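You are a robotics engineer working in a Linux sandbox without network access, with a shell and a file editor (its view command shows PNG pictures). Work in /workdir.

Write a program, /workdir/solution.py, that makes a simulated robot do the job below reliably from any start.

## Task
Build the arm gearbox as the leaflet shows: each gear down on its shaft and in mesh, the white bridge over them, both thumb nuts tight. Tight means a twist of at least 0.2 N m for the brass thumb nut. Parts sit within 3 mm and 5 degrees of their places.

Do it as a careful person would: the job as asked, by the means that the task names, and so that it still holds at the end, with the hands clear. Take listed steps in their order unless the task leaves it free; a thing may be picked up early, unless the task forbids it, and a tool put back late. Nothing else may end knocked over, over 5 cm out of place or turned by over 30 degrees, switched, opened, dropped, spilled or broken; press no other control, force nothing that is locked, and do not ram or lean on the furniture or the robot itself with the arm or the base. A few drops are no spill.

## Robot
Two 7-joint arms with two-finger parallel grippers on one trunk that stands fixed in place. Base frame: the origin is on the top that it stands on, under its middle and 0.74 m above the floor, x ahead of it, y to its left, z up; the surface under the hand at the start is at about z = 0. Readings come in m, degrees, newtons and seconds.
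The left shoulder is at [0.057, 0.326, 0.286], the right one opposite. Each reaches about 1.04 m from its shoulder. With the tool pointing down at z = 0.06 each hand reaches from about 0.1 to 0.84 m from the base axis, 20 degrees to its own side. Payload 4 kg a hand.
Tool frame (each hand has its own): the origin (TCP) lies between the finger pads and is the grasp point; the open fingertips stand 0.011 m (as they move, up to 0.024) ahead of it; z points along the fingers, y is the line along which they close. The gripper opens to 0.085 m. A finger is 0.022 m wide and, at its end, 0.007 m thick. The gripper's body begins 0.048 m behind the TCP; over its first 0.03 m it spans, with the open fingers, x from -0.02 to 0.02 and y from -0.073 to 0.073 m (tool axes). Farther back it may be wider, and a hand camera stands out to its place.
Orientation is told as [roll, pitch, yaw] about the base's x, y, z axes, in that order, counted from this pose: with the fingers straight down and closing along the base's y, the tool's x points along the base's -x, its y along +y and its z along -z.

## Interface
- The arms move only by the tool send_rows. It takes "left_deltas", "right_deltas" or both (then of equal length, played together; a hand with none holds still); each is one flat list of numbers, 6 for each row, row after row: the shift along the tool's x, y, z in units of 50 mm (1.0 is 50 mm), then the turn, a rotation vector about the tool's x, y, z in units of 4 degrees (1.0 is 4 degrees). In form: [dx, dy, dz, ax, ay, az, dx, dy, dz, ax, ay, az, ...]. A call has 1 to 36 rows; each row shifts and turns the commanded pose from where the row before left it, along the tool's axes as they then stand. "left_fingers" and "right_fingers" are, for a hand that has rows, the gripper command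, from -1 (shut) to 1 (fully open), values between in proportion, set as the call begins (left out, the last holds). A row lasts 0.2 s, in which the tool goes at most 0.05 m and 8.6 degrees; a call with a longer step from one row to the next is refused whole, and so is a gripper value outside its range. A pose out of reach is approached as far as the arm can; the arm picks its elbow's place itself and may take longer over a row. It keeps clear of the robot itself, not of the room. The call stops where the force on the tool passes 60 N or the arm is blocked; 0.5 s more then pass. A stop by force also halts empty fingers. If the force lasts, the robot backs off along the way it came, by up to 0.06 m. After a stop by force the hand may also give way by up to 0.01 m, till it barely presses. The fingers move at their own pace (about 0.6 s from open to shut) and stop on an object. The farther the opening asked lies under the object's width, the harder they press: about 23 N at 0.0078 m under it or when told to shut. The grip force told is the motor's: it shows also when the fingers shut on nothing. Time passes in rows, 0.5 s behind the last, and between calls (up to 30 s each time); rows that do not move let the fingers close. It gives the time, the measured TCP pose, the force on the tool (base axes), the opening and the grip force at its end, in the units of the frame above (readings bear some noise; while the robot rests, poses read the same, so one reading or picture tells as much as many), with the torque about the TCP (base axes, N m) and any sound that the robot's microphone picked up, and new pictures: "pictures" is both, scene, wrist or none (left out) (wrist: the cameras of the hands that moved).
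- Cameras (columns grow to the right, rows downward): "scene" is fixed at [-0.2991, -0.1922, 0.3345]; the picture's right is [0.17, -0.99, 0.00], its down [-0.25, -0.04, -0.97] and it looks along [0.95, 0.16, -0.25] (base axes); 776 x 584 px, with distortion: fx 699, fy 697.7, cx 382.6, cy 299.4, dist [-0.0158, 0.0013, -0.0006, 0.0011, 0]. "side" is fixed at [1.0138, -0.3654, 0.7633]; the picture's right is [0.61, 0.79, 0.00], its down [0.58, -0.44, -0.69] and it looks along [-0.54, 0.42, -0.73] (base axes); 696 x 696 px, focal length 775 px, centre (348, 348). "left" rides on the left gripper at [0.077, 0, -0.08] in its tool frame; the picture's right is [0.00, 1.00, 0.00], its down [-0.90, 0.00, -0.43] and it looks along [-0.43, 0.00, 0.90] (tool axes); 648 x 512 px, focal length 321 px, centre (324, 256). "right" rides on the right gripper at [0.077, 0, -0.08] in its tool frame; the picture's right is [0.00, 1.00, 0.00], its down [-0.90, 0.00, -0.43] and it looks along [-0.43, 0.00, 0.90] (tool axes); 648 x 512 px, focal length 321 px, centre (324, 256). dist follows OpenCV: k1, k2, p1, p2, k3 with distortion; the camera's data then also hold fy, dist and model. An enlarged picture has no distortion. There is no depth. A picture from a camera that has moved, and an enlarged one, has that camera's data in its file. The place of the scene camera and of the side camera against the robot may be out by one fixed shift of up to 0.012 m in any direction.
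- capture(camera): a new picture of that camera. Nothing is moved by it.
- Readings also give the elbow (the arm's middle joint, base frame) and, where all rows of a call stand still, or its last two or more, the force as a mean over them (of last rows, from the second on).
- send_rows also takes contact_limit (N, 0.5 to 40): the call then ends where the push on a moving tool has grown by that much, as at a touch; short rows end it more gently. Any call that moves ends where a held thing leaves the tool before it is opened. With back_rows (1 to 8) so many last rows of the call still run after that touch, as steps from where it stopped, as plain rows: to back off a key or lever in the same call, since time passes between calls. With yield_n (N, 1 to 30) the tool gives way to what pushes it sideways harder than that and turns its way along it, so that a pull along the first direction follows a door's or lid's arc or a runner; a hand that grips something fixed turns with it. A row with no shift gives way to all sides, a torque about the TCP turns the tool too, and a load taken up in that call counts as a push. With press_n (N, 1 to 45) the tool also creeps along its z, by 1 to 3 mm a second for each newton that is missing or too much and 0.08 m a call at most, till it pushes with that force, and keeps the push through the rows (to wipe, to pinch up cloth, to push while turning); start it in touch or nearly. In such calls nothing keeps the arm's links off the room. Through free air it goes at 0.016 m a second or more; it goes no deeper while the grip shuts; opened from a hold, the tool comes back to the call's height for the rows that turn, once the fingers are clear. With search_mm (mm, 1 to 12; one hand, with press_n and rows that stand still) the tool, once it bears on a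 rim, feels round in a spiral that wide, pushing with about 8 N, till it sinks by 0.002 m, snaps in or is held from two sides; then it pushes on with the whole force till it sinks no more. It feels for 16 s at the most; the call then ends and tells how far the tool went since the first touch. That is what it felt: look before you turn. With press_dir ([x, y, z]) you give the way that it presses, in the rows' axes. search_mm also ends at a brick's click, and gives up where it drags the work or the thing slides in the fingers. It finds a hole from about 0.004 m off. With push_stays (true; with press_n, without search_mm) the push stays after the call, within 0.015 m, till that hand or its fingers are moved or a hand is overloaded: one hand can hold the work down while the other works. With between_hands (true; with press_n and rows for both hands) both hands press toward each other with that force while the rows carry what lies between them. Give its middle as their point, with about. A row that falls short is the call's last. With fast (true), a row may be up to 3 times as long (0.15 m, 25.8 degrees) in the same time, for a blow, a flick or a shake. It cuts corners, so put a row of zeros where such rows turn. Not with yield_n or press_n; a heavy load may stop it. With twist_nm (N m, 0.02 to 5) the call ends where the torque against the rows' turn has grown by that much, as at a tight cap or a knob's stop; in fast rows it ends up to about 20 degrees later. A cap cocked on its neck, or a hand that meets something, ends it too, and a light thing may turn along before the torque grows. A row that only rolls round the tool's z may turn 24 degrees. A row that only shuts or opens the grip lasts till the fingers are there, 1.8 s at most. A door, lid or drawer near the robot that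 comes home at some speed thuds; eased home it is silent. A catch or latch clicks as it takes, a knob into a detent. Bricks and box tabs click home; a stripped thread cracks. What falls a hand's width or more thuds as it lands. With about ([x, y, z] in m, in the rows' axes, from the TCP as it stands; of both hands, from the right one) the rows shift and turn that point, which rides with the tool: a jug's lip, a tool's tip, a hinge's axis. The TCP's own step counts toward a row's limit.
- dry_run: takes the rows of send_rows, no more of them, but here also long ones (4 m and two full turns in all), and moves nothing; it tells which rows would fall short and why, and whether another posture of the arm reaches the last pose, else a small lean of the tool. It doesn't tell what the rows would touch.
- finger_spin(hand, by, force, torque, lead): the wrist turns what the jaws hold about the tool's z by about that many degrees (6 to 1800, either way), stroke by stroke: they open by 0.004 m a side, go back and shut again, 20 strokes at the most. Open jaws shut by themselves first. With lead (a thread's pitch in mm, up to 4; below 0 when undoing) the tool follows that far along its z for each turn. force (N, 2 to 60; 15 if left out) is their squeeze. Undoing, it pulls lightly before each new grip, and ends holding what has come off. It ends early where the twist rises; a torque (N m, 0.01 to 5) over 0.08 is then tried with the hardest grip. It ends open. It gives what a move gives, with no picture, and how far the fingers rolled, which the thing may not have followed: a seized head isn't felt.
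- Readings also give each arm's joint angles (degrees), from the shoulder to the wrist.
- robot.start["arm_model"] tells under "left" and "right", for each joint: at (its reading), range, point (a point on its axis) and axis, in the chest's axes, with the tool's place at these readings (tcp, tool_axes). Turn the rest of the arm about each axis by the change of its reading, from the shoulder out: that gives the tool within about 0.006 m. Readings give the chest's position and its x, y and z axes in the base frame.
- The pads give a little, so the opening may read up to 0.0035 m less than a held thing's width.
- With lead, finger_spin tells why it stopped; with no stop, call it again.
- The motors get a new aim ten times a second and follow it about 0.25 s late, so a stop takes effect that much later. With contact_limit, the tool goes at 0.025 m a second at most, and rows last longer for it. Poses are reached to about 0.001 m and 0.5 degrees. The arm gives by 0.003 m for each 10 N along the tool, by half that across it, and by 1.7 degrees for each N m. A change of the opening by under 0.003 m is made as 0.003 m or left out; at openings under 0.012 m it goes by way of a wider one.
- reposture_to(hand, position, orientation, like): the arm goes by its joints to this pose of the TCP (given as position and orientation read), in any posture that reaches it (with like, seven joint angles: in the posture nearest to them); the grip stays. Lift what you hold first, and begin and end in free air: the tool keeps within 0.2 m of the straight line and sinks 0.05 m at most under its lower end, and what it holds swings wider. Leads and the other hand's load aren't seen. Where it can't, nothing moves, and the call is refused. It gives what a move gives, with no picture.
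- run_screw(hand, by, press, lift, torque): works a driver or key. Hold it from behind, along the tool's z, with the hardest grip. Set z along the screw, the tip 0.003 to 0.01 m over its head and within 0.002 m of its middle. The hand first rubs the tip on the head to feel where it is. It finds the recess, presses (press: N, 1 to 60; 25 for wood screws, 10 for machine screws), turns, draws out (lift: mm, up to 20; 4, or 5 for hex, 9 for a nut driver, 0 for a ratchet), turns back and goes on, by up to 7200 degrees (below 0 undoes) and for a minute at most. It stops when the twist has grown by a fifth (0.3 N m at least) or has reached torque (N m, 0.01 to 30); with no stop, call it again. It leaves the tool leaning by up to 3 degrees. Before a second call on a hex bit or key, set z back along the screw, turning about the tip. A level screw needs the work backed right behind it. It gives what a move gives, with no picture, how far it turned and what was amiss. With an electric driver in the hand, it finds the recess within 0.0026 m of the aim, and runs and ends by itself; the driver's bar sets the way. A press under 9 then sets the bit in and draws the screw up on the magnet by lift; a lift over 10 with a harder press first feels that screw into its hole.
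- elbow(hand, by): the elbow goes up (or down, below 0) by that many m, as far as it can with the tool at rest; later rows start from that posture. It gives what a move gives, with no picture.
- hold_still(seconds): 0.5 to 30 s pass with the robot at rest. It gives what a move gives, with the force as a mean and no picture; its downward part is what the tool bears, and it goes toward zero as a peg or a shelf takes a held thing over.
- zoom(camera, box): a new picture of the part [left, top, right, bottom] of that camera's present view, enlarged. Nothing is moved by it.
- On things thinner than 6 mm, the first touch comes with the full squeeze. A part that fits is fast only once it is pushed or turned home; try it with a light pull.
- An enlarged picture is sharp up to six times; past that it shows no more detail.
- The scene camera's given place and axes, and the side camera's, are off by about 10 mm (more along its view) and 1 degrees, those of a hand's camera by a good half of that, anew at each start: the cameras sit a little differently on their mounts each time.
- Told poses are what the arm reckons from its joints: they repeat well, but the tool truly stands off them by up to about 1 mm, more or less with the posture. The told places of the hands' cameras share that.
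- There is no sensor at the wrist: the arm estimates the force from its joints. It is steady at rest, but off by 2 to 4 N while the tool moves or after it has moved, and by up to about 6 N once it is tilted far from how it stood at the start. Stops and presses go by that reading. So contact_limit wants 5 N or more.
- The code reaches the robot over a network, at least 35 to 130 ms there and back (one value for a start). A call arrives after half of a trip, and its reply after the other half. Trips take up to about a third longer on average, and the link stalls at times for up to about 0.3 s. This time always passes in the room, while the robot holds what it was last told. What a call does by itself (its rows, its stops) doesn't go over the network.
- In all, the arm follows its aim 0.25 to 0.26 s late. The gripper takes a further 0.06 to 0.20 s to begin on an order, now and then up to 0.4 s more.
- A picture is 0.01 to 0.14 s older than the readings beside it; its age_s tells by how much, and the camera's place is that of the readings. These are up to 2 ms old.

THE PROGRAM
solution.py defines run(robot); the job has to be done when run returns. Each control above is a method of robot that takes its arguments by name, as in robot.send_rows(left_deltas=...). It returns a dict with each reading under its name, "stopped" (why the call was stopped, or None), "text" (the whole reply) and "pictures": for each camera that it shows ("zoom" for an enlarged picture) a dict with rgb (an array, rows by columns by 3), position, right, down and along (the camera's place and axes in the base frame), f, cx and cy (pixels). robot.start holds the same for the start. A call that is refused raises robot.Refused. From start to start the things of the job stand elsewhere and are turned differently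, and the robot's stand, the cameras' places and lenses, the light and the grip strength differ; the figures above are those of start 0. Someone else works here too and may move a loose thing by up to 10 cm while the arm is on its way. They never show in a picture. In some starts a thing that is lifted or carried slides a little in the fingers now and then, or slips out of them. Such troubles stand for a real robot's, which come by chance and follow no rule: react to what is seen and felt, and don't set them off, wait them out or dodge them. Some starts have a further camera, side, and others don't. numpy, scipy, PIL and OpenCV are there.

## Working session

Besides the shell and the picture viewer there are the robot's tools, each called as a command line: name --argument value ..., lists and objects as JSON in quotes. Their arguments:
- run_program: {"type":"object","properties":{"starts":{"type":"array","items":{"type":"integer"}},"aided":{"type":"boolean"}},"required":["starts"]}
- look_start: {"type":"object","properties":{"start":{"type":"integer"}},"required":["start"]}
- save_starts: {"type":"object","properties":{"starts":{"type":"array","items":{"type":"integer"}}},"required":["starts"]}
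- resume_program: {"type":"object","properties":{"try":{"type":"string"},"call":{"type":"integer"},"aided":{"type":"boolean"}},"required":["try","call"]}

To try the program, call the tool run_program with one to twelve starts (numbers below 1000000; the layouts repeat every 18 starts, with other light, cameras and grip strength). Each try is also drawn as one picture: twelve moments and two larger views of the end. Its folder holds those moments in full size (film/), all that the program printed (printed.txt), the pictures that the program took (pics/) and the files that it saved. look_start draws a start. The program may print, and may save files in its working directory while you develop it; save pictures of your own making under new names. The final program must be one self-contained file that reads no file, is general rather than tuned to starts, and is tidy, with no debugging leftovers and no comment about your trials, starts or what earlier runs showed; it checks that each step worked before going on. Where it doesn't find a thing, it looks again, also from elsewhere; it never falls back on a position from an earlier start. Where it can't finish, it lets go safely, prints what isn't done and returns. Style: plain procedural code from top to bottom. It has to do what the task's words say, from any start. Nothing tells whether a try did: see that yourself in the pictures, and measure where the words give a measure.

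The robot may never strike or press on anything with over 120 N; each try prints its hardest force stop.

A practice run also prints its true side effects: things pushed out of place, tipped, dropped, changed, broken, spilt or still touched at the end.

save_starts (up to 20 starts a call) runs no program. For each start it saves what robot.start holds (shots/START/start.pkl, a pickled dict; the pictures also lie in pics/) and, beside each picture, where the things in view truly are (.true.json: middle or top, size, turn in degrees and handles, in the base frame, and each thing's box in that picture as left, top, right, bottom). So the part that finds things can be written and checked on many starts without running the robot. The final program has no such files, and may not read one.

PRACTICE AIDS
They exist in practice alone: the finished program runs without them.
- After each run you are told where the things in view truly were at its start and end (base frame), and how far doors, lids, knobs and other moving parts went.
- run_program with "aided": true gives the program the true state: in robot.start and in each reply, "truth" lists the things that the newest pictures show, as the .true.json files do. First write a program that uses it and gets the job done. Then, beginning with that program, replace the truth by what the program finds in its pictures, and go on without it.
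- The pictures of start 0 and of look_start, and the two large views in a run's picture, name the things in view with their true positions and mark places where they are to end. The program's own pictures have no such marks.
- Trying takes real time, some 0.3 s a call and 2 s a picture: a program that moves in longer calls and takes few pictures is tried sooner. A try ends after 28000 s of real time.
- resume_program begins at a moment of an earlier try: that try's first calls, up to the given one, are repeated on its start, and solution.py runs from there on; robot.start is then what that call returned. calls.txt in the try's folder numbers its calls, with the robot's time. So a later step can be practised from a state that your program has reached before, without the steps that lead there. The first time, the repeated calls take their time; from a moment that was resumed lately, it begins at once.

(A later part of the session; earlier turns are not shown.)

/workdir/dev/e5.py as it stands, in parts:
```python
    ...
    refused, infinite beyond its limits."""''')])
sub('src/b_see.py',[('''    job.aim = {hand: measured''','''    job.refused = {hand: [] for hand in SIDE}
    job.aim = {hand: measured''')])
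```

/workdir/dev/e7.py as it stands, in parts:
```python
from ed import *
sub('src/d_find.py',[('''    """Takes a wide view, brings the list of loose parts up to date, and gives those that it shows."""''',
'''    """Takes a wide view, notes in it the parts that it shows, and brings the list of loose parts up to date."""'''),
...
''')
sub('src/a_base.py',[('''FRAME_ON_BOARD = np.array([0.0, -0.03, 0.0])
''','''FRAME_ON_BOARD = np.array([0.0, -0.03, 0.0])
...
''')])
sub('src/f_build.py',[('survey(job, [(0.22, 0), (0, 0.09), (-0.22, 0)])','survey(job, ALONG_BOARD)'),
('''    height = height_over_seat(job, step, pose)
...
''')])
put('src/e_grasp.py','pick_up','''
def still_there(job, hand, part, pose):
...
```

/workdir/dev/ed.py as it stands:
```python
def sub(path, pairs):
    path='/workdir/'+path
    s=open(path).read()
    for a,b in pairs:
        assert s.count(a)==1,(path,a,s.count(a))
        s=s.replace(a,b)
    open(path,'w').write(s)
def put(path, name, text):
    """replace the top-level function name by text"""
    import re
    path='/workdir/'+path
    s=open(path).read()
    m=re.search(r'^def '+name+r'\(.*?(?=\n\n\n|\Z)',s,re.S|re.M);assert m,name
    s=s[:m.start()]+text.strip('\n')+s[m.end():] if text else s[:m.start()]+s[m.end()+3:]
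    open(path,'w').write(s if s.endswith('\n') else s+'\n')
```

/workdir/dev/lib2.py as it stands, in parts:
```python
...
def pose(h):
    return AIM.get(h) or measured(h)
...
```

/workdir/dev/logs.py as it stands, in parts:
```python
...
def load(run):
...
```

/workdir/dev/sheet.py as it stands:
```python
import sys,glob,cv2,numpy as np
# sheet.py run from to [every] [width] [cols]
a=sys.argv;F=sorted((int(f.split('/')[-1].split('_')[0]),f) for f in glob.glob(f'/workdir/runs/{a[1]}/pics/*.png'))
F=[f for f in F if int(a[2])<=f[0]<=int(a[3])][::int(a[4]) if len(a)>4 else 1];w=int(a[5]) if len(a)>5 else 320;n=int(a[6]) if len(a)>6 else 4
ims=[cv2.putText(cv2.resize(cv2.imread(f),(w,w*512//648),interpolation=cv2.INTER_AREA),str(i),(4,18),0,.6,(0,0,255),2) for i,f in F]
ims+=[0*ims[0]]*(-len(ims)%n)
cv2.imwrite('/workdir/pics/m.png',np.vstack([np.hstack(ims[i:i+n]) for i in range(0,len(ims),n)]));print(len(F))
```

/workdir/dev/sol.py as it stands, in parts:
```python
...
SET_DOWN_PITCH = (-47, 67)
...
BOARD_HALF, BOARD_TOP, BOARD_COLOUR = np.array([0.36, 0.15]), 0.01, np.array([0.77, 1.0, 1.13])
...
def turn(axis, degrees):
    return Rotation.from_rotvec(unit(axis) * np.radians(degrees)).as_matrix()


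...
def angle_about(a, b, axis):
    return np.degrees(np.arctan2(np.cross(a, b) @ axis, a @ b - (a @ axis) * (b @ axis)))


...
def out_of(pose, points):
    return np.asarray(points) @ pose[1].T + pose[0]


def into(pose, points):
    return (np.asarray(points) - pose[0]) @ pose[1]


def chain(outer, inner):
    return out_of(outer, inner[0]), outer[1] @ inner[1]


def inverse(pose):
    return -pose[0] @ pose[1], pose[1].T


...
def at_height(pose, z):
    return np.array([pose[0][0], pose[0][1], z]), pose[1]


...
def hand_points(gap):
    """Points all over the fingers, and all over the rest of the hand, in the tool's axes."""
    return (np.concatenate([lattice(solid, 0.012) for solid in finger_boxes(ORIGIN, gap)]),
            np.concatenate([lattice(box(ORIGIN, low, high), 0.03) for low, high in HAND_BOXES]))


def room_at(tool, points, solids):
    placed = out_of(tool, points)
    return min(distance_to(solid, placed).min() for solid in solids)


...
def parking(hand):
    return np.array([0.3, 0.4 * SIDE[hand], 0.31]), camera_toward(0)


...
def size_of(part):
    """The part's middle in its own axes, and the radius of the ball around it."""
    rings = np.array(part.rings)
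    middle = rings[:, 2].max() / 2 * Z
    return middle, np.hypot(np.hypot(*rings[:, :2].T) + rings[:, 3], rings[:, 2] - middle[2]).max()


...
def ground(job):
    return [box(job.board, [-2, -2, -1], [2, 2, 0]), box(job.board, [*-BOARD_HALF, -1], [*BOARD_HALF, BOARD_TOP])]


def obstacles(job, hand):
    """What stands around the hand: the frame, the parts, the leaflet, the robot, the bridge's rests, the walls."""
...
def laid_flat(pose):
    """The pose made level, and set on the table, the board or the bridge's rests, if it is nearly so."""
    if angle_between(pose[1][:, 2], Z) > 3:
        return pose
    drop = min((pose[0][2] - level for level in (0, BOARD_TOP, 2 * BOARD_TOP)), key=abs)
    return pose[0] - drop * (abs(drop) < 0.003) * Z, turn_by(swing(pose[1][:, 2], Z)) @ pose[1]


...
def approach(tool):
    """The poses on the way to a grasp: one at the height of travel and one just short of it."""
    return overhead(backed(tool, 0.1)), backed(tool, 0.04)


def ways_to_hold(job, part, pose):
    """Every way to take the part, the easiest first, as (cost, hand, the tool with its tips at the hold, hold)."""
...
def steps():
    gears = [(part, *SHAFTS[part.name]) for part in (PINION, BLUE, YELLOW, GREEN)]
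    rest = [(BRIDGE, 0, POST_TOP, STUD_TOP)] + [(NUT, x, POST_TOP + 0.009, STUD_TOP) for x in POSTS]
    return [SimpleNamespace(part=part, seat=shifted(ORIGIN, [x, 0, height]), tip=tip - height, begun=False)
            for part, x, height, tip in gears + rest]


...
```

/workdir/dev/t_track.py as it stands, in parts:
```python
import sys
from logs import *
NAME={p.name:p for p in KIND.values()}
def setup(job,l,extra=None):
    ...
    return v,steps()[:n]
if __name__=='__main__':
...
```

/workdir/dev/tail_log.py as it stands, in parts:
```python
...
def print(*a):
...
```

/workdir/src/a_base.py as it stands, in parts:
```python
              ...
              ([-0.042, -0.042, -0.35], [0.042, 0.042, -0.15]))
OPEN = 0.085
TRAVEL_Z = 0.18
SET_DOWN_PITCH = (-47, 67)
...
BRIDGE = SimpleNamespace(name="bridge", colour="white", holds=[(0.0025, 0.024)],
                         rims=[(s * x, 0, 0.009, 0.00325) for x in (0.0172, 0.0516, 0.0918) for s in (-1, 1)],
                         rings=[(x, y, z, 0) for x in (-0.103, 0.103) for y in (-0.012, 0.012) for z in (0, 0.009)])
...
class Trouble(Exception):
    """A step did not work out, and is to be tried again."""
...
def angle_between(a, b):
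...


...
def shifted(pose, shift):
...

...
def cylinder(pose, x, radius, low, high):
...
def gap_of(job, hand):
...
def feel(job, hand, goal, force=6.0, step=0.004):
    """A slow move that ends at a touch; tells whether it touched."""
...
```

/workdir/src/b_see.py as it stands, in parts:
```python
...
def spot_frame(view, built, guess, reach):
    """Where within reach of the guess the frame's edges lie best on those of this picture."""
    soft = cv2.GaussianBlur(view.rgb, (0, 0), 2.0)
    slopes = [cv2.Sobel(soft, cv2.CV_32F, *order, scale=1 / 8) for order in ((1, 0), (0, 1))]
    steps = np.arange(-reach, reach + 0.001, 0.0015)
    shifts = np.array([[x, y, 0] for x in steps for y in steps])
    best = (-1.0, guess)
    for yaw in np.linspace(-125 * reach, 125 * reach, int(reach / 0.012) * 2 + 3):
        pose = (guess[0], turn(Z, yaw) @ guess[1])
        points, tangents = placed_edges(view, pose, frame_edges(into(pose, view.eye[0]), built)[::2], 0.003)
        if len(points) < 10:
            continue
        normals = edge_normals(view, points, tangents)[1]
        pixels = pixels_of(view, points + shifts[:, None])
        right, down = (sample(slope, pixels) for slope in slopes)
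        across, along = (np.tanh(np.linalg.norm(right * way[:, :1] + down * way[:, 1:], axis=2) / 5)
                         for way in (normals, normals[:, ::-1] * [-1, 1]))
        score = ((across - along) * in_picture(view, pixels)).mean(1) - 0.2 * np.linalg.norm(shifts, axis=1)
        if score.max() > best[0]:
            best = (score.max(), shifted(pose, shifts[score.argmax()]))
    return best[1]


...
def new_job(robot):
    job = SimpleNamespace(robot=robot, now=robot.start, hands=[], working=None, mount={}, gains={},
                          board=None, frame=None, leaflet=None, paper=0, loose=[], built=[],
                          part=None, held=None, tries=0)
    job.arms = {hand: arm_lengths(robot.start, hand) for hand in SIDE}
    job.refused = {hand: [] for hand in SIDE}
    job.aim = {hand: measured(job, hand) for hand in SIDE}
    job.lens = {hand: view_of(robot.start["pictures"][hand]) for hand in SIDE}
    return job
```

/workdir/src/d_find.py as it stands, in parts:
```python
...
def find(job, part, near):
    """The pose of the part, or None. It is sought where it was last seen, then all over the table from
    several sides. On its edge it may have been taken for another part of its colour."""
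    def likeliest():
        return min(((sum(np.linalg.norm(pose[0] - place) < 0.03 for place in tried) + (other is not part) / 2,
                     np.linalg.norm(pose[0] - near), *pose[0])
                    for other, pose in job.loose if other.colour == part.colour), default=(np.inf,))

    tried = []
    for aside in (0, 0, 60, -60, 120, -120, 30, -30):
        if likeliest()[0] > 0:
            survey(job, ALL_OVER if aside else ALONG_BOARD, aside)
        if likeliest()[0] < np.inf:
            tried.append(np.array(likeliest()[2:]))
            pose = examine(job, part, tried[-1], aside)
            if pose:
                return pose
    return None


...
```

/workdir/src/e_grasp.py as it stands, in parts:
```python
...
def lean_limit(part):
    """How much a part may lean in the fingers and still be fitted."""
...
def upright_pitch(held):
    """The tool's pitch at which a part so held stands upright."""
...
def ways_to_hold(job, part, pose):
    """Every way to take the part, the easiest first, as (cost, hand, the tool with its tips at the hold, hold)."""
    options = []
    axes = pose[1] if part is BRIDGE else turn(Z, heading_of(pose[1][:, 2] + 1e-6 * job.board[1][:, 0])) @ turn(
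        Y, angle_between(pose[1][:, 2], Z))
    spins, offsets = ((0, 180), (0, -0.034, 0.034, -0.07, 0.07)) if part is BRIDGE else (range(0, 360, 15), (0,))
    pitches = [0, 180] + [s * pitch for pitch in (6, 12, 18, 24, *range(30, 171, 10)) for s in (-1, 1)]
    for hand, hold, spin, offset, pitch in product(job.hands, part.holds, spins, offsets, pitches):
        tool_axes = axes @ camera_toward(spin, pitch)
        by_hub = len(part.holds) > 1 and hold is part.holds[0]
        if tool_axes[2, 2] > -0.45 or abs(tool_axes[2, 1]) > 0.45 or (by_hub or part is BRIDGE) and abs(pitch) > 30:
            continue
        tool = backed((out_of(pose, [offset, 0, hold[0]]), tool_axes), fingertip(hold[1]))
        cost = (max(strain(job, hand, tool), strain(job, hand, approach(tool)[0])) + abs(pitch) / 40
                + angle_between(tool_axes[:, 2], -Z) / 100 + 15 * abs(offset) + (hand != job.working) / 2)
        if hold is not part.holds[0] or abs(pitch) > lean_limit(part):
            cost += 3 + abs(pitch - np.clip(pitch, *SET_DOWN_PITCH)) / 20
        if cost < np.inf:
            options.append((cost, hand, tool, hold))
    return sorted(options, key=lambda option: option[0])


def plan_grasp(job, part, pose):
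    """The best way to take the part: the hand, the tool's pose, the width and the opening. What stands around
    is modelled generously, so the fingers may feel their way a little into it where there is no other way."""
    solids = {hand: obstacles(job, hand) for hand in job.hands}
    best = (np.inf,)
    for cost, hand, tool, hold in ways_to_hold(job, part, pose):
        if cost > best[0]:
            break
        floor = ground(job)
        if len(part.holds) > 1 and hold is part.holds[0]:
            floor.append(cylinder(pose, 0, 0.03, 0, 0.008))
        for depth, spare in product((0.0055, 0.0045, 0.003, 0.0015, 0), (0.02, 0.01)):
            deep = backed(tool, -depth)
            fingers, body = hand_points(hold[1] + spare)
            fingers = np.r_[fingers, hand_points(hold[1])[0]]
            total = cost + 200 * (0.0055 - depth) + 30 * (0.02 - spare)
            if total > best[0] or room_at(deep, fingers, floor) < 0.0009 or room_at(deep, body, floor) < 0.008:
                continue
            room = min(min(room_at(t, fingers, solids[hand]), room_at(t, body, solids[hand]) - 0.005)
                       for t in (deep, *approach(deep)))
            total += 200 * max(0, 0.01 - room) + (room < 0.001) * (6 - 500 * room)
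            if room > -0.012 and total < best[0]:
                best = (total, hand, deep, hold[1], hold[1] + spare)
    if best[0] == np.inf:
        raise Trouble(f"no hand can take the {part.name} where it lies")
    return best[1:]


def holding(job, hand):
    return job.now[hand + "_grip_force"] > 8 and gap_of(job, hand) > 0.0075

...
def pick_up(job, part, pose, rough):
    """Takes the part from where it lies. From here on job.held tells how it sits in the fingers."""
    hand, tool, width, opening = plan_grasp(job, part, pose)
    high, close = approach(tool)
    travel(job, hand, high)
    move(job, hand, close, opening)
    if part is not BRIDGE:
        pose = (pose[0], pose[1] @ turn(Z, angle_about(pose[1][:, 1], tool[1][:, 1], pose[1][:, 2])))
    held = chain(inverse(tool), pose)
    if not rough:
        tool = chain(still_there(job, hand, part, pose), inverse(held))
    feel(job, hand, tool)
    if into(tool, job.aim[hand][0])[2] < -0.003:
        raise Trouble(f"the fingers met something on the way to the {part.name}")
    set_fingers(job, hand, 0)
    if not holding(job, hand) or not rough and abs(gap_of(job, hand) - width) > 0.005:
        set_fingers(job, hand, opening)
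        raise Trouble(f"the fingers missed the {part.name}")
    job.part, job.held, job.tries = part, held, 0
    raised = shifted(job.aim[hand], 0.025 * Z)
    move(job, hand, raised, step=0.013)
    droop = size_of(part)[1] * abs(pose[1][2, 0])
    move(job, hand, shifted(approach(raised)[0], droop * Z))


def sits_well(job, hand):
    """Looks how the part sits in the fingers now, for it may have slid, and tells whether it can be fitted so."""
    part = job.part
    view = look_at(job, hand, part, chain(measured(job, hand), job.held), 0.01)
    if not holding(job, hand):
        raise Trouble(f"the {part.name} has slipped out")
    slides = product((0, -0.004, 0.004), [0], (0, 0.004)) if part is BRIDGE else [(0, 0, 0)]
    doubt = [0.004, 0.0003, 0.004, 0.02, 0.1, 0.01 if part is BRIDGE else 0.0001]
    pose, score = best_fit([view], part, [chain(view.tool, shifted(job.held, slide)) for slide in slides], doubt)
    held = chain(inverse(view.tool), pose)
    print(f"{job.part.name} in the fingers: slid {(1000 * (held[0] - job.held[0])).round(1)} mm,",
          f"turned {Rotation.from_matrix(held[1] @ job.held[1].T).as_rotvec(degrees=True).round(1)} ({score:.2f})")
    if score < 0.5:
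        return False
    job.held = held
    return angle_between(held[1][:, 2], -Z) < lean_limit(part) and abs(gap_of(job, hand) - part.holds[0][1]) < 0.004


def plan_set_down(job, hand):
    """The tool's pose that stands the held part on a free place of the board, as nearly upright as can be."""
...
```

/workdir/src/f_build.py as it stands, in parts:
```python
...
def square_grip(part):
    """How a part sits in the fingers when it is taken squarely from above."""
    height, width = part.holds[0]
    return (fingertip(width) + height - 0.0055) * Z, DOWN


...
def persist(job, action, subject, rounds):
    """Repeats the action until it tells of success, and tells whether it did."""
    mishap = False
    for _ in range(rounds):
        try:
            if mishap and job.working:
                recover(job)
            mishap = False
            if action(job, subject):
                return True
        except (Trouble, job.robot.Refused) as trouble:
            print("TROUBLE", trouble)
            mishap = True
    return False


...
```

View /workdir/pics/m.png

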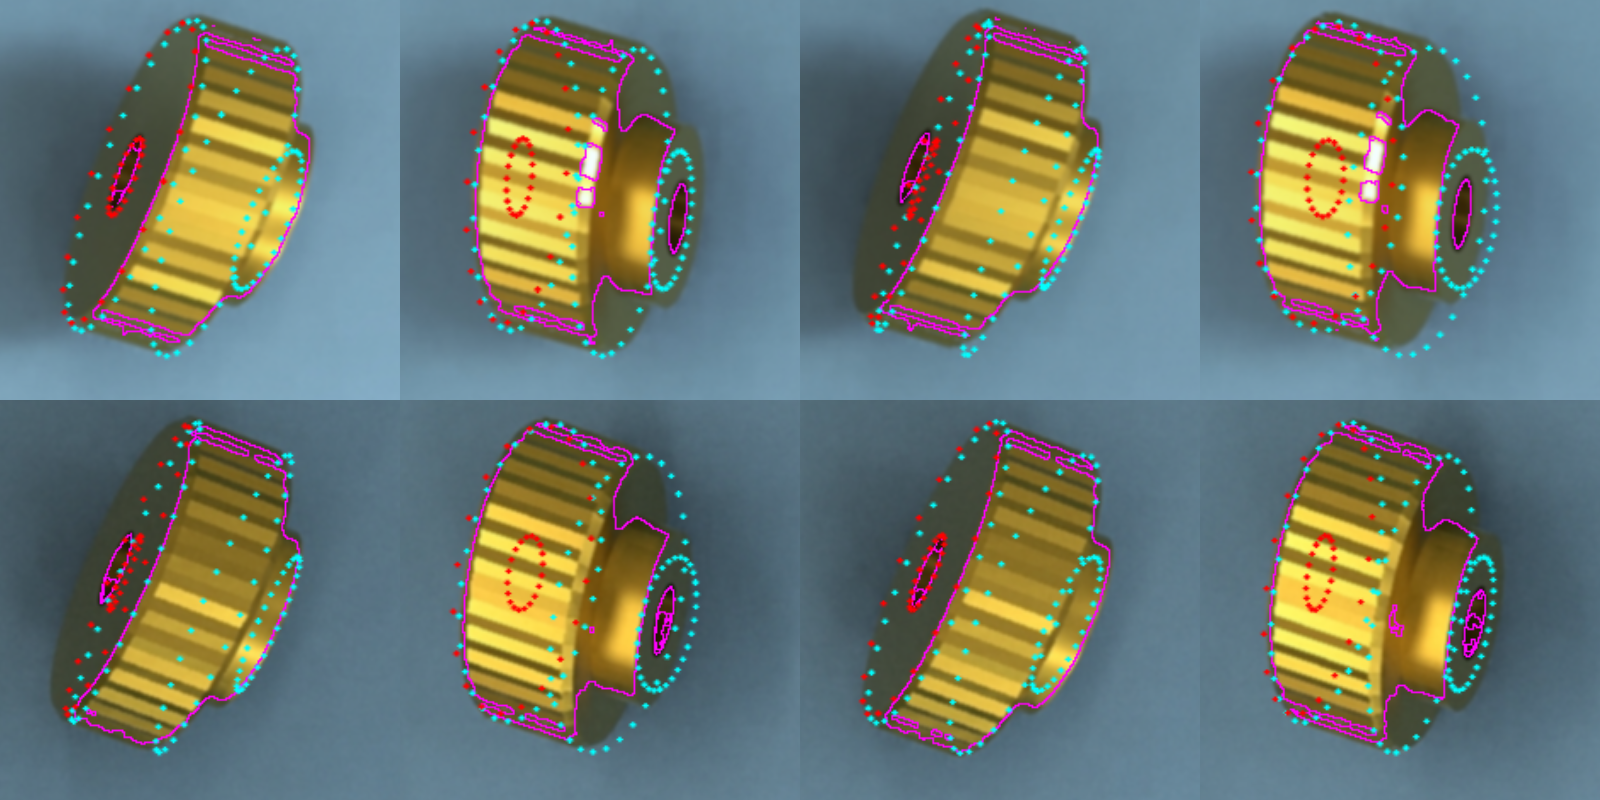

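```bash
cd /workdir/dev && python3 sheet.py 038_start14 441 457 1 400 3 && cp ../pics/m.png ../pics/m1.png && python3 sheet.py 038_start46 283 299 1 400 3 && python3 -c "
import cv2,numpy as np
cv2.imwrite('../pics/m.png',np.vstack([cv2.imread('../pics/m1.png'),cv2.imread('../pics/m.png')]))"
```

```text
3
4
```

View /workdir/pics/m.png

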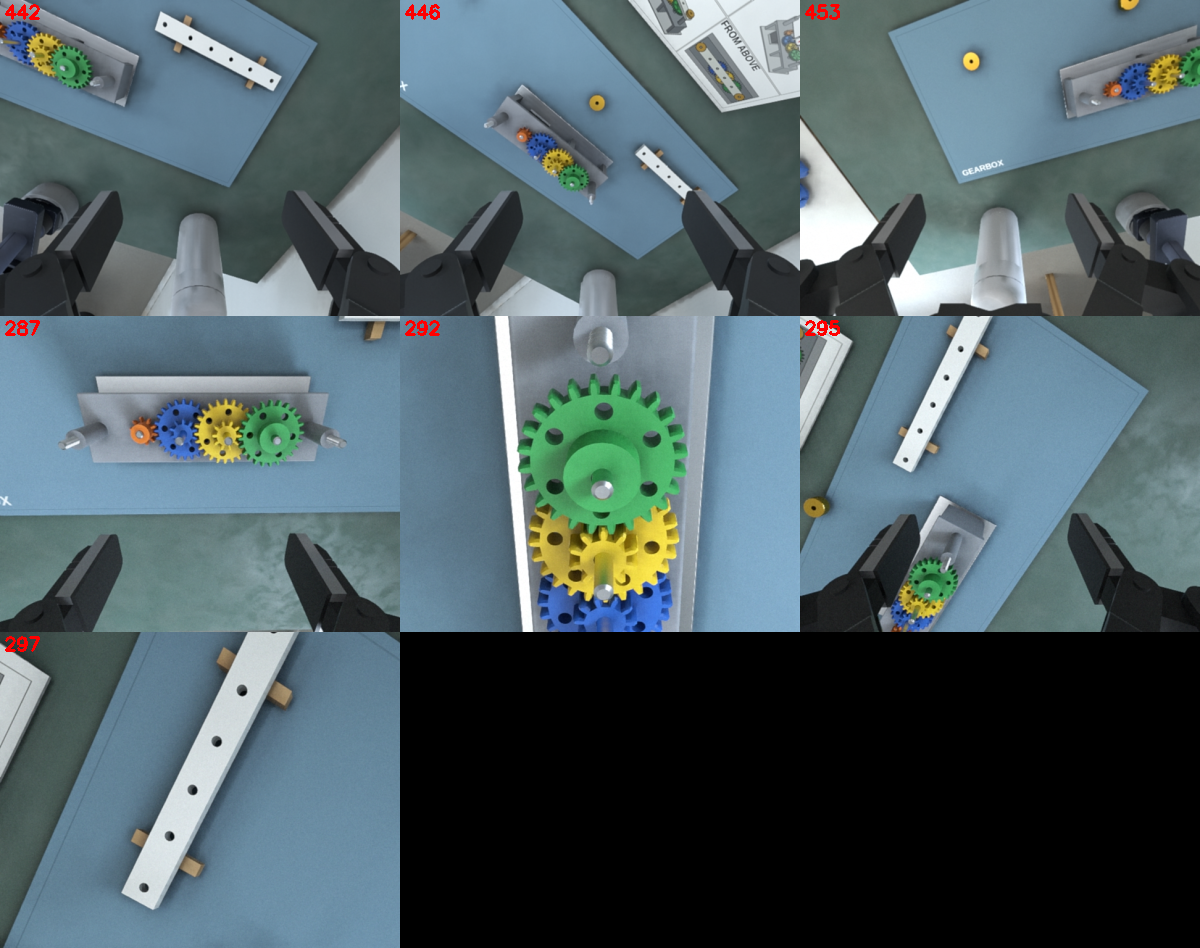

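```bash
cd /workdir/dev && python3 sheet.py 038_start14 550 567 2 400 3 && cp ../pics/m.png ../pics/m1.png && python3 sheet.py 038_start46 360 380 2 400 3 && python3 -c "
import cv2,numpy as np
cv2.imwrite('../pics/m.png',np.vstack([cv2.imread('../pics/m1.png'),cv2.imread('../pics/m.png')]))"
```

```text
2
3
```

View /workdir/pics/m.png

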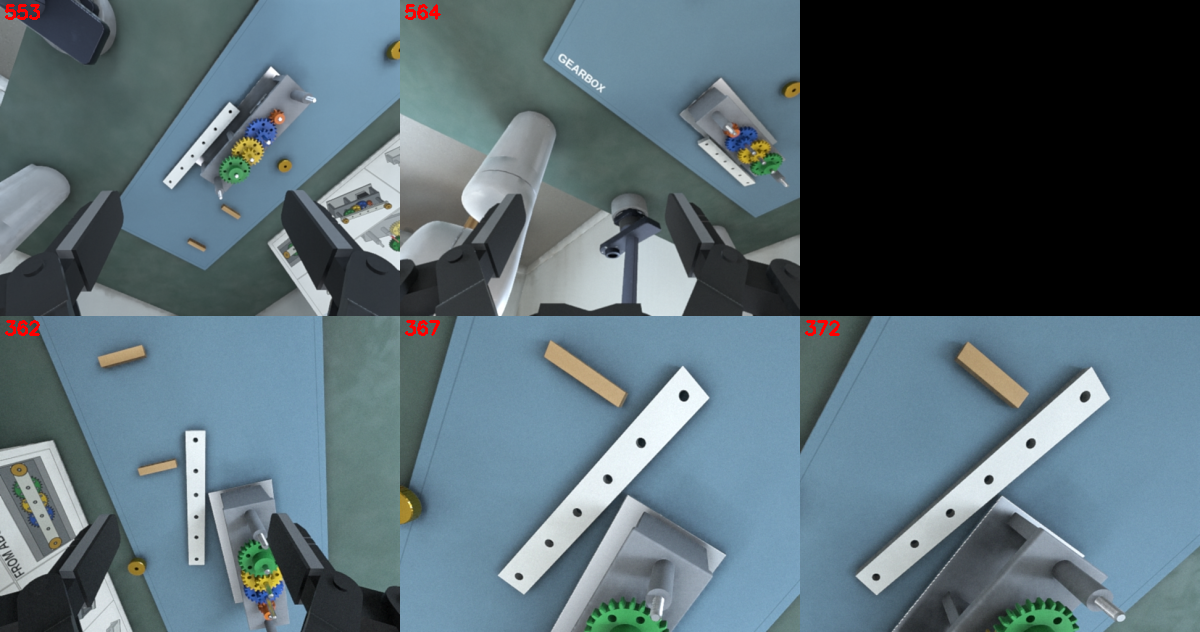

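```bash
cd /workdir/dev && cat > t_why.py <<'E'
import sys,time
from t_track import *
run,i=sys.argv[1].split(':');job,log=load(run);l=log[int(i)];st=l['state'];f=l['fits'][0];part=NAME[f['part']];pose=laid_flat(f['pose'])
job.frame=st['frame'];job.built=steps()[:st['built']];job.working=l['cam'];job.part=None
job.loose=[(NAME[n],q) for n,q in st['loose'] if NAME[n].colour!=part.colour or np.linalg.norm(q[0]-pose[0])>size_of(part)[1]+.003]
print(job.hands,into(job.frame,pose[0]),[(p.name,into(job.frame,q[0]).round(3)) for p,q in job.loose], job.aim)
n=0
for cost,hand,tool,hold in ways_to_hold(job,part,pose):
    u=into(job.frame,tool[0])
    if u[0]>.11 and n<14:
        n+=1;F,B=hand_points(hold[1]+.01);S=obstacles(job,hand)
        d=[min(room_at(t,np.r_[F,B],[s]) for t in (tool,*approach(tool))) for s in S]
        print(round(cost,2),hand,u.round(3),np.argmin(d),len(S),round(min(d),4),round(room_at(tool,F,ground(job)),4))
E
python3 t_why.py 038_start14:107
```

```text
['left', 'right'] [ 0.07960441 -0.05135608  0.01449814] [('thumb nut', array([-0.245,  0.101,  0.013])), ('thumb nut', array([0.005, 0.109, 0.013]))] {'left': (array([0.3 , 0.4 , 0.31]), array([[ 1.,  0.,  0.],
       [ 0., -1.,  0.],
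       [ 0.,  0., -1.]])), 'right': (array([ 0.3 , -0.4 ,  0.31]), array([[ 1.,  0.,  0.],
       [ 0., -1.,  0.],
       [ 0.,  0., -1.]]))}
1.21 left [ 0.114 -0.06   0.04 ] 3 24 -0.0031 0.0004
1.73 left [ 0.116 -0.06   0.04 ] 1 24 -0.0002 -0.0007
1.83 right [ 0.111 -0.06   0.04 ] 3 24 -0.0043 -0.0005
1.85 right [ 0.142 -0.06   0.038] 3 24 0.0066 -0.003
1.94 left [ 0.15  -0.061  0.039] 1 24 0.0278 0.0001
1.99 left [ 0.111 -0.06   0.04 ] 3 24 -0.0043 -0.0005
1.99 right [ 0.14  -0.06   0.037] 3 24 -0.0014 -0.0041
2.07 right [ 0.145 -0.061  0.039] 3 24 0.015 -0.0019
2.17 right [ 0.138 -0.06   0.036] 3 24 -0.0066 -0.0051
2.31 left [ 0.147 -0.061  0.039] 3 24 0.0238 -0.0008
2.81 left [ 0.119 -0.06   0.039] 1 24 0.0001 -0.0018
2.99 left [ 0.152 -0.061  0.039] 1 24 0.0319 -0.001
3.67 right [ 0.147 -0.061  0.039] 3 24 0.0238 -0.0008
3.87 left [ 0.121 -0.06   0.038] 18 24 -0.0056 -0.0029
```

```bash
cd /workdir/dev && python3 - <<'E'
from ed import *
sub('src/b_see.py',[("""    shifts = np.array([[x, y, 0] for x in steps for y in steps])
    best = (-1.0, guess)
    for yaw in np.linspace(-125 * reach, 125 * reach, int(reach / 0.012) * 2 + 3):
""","""    batches = np.array_split([[x, y, 0] for x in steps for y in steps], len(steps) ** 2 // 2000 + 1)
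    best = (-1.0, guess)
    for yaw, shifts in product(np.linspace(-125 * reach, 125 * reach, int(reach / 0.012) * 2 + 3), batches):
"""),
("part=None, held=None, tries=0)","part=None, held=None, tries=0, mishaps=0, missed=[])")])
put('src/e_grasp.py','plan_grasp','''
def plan_grasp(job, part, pose):
    """The best way to take the part: the hand, the tool's pose, the width and the opening. Near the ground
    the fingers take less of it, or take it with their lower corners. What stands around is modelled generously,
    so they may feel their way a little into it where there is no other way."""
    solids = {hand: obstacles(job, hand) for hand in job.hands}
    depths = [DEPTH, 0.0045, 0.003, 0.0015, 0] + [-0.002] * (part is BRIDGE)
    best = (np.inf,)
    for cost, hand, tool, hold in ways_to_hold(job, part, pose):
        if cost > best[0]:
            break
        floor = ground(job)
        if len(part.holds) > 1 and hold is part.holds[0]:
            floor.append(cylinder(pose, 0, 0.03, 0, 0.008))
        for depth, aside, spare in product(depths, (0, 0.004, 0.008), (0.02, 0.01)):
            deep = shifted(tool, tool[1] @ [np.copysign(aside, tool[1][2, 0]), 0, depth])
            fingers, body = hand_points(hold[1] + spare)
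            fingers = np.r_[fingers, hand_points(hold[1])[0]]
            total = cost + 200 * (DEPTH - depth) + 100 * aside + 30 * (0.02 - spare)
            if total > best[0] or room_at(deep, fingers, floor) < 0.0009 or room_at(deep, body, floor) < 0.008:
                continue
            room = min(min(room_at(t, fingers, solids[hand]), room_at(t, body, solids[hand]) - 0.005)
                       for t in (deep, *approach(deep)))
            total += 200 * max(0, 0.01 - room) + (room < 0.001) * (6 - 500 * room)
            if room > -0.012 and total < best[0]:
                best = (total, hand, deep, hold[1], hold[1] + spare)
    if best[0] == np.inf:
        raise Trouble(f"no hand can take the {part.name} where it lies")
    return best[1:]
''')
sub('src/e_grasp.py',[("""        if cost < np.inf:
            options.append((cost, hand, tool, hold))
""","""        cost += 2 * sum(np.linalg.norm(tool[0] - place) < 0.015 and np.allclose(tool[1], turned, atol=0.3)
                        for place, turned in job.missed)
        if cost < np.inf:
            options.append((cost, hand, tool, hold))
"""),
("""    spins, offsets = ((0, 180), (0, -0.034, 0.034, -0.07, 0.07)) if part is BRIDGE else (range(0, 360, 15), (0,))
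""","""    spins = (0, 180) if part is BRIDGE else range(0, 360, 15)
    offsets = (0, -0.034, 0.034, -0.07, 0.07, -0.09, 0.09) if part is BRIDGE else (0,)
"""),
("""    feel(job, hand, tool)
    if into""","""    job.missed.append(tool)
    feel(job, hand, tool)
    if into"""),
("""    job.part, job.held, job.tries = part, held, 0
""","""    job.part, job.held, job.tries, job.missed = part, held, 0, []
"""),
("""    return angle_between(held[1][:, 2], -Z) < lean_limit(part) and abs(gap_of(job, hand) - part.holds[0][1]) < 0.004
""","""    return (angle_between(held[1][:, 2], -Z) < lean_limit(part) and abs(held[0][0]) < 0.08
            and abs(gap_of(job, hand) - part.holds[0][1]) < 0.004)
""")])
sub('src/a_base.py',[("OPEN = 0.085\n","OPEN, DEPTH = 0.085, 0.0055\n")])
sub('src/f_build.py',[("height - 0.0055","height - DEPTH"),
("""    mishap = False
    for _ in""","""    mishap, job.mishaps = False, 0
    for _ in"""),("""            mishap = True
""","""            mishap, job.mishaps = True, job.mishaps + 1
""")])
sub('src/d_find.py',[("for aside in (0, 0, 60, -60, 120, -120, 30, -30):","for aside in np.roll((0, 0, 60, -60, 120, -120, 30, -30), -job.mishaps):")])
E
sh ../mk.sh; cat t_track.py | head -12; sed -i 's/job=SimpleNamespace(\*\*d\[.job.\]);out=\[\]/job=SimpleNamespace(**dict(dict(missed=[],mishaps=0,refused={h:[] for h in SIDE}),**d["job"]));out=[]/' logs.py; python3 t_grasp.py 038_start14:107 038_start14:113 038_start64:234 038_start64:242 038_start41:219 038_start41:226 038_start41:278 038_start41:441
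```

```text
import sys
from logs import *
NAME={p.name:p for p in KIND.values()}
def setup(job,l,extra=None):
    st=l['state'];job.part=NAME.get(st['part']);job.held=st['held'];job.frame=st['frame']
    n=st['built']+(job.part is None);v=view(job,l);v.screens+=held_solids(job,v.tool)
    return v,steps()[:n]
if __name__=='__main__':
  ims=[]
  for spec in sys.argv[1:]:
    run,i=spec.split(':');job,log=load(run);l=log[int(i)];v,built=setup(job,l)
    _,f,s=fit_frame([v],built,job.mount[l['cam']],job.frame,.003)
038_start14:107 bridge [ 0.08  -0.08   0.014] 16 left [ 0.259 -0.13   0.041] z [ 0.28  0.   -0.96] y [-0.96  0.03 -0.28] 0.024 0.044 room 0.0279 0.0323 1.3
038_start14:113 bridge [ 0.08  -0.08   0.014] 16 left [ 0.259 -0.13   0.041] z [ 0.28 -0.   -0.96] y [-0.96  0.03 -0.28] 0.024 0.044 room 0.0277 0.032 1.0
038_start64:234 thumb nut [ 0.064 -0.348  0.014] 179 right [ 0.596 -0.34   0.027] z [-0.23 -0.61 -0.76] y [ 0.94 -0.34 -0.01] 0.0265 0.0465 room 0.187 0.1025 0.2
038_start64:242 thumb nut [0.068 0.1   0.023] 180 right [0.594 0.099 0.038] z [ 0.5  -0.01 -0.87] y [0.02 1.   0.  ] 0.0265 0.0465 room 0.0421 0.0288 0.3
038_start41:219 thumb nut [-0.231  0.177  0.014] 180 right [0.301 0.173 0.027] z [-0.27  0.43 -0.86] y [-0.85 -0.53  0.  ] 0.0265 0.0465 room 0.0146 0.0433 0.2
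038_start41:226 thumb nut [-0.315  0.099  0.024] 180 right [0.223 0.097 0.037] z [-0.64  0.09 -0.77] y [-0.13 -0.99 -0.  ] 0.0265 0.0465 room 0.0892 0.0648 0.2
038_start41:278 thumb nut [ 0.178 -0.017  0.023] 180 right [ 0.708 -0.027  0.037] z [-0.04  0.64 -0.76] y [-1.   -0.05  0.  ] 0.0265 0.0465 room 0.0194 0.0106 0.3
038_start41:441 thumb nut [ 0.178 -0.232  0.014] 180 right [ 0.708 -0.241  0.027] z [ 0.03  0.64 -0.77] y [-1.    0.05  0.  ] 0.0265 0.0465 room 0.148 0.1889 0.2
```

```bash
cd /workdir/dev && python3 - <<'E'
from ed import *
sub('src/e_grasp.py',[("""            cost += 3 + abs(pitch - np.clip(pitch, *SET_DOWN_PITCH)) / 20
""","""            still_askew = abs(pitch - np.clip(pitch, *SET_DOWN_PITCH))
            cost += 3 + still_askew / 20 + 4 * (still_askew > 90)
""")])
E
sh ../mk.sh; cat > t_flip.py <<'E'
import sys,time
from t_track import *
rng=np.random.default_rng(1)
for run in sys.argv[2:]:
    job,log=load(run);part=globals()[sys.argv[1]]
    job.built=steps()[:5];job.loose=[]
    for k in range(8):
        while True:
            uv=rng.uniform([-.38,-.22],[.38,.17])
            if abs(uv[0])>.125 or abs(uv[1]+.03)>.06:break
        z=.01*(abs(uv)<BOARD_HALF).all();H=2*size_of(part)[0][2]
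        pose=(out_of(job.board,[*uv,z+H]),turn(X,180));out=[];t=time.time()
        job.working=job.hands[-1]
        for h in job.hands: job.aim[h]=parking(h)
        try:
          for n in range(5):
            job.part=None
            hand,tool,w,o=plan_grasp(job,part,pose)
            pose = (pose[0], pose[1] @ turn(Z, angle_about(pose[1][:, 1], tool[1][:, 1], pose[1][:, 2])))
            job.part,job.held=part,chain(inverse(tool),pose);job.now={hand+'_finger_gap':w}
            for h in job.hands: job.aim[h]=parking(h)
            job.aim[hand]=tool;job.working=hand
            up=upright_pitch(job.held)
            if abs(up)<15 and w==part.holds[0][1]: out.append('OK');break
            sd=plan_set_down(job,hand);p=chain(sd,job.held);tilt=angle_between(p[1][:,2],Z);out.append(f'{hand[0]}{up:.0f}>{tilt:.0f}')
            job.aim[hand]=parking(hand)
            pose=(at_height(p,.01)[0],np.eye(3)) if tilt<70 else p if abs(tilt-90)<5 else (at_height(p,.01+H)[0],turn(X,180))
        except Trouble as e: out.append(str(e))
        print(run,uv.round(2),out,round(time.time()-t))
E
python3 t_flip.py NUT 038_start41 038_start14
```

```text
038_start41 [0.01 0.15] ['no hand can take the thumb nut where it lies'] 0
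038_start41 [-0.27  0.15] ['r140>90', 'r70>20', 'OK'] 3
038_start41 [-0.14 -0.05] ['r140>90', 'r70>20', 'OK'] 3
038_start41 [ 0.25 -0.06] ['r140>90', 'r90>31', 'OK'] 3
038_start41 [ 0.04 -0.21] ['r140>90', 'r90>31', 'OK'] 3
038_start41 [ 0.19 -0.01] ['r140>90', 'r90>31', 'OK'] 3
038_start41 [-0.13  0.09] ['r140>90', 'r70>20', 'OK'] 3
038_start41 [-0.15 -0.04] ['r140>90', 'r70>20', 'OK'] 3
038_start14 [-0.28 -0.06] ['l140>90', 'l80>21', 'OK'] 4
038_start14 [-0.23 -0.12] ['l140>90', 'l80>21', 'OK'] 3
038_start14 [ 0.19 -0.11] ['r140>90', 'r90>31', 'OK'] 4
038_start14 [-0.01  0.16] ['r150>90', 'r70>11', 'OK'] 4
038_start14 [0.35 0.06] ['r140>90', 'r90>31', 'OK'] 3
038_start14 [ 0.03 -0.11] ['r150>90', 'r70>11', 'OK'] 4
038_start14 [-0.26  0.16] ['no hand can take the thumb nut where it lies'] 1
038_start14 [ 0.01 -0.17] ['r170>111', 'r140>90', 'r90>31', 'OK'] 6
```

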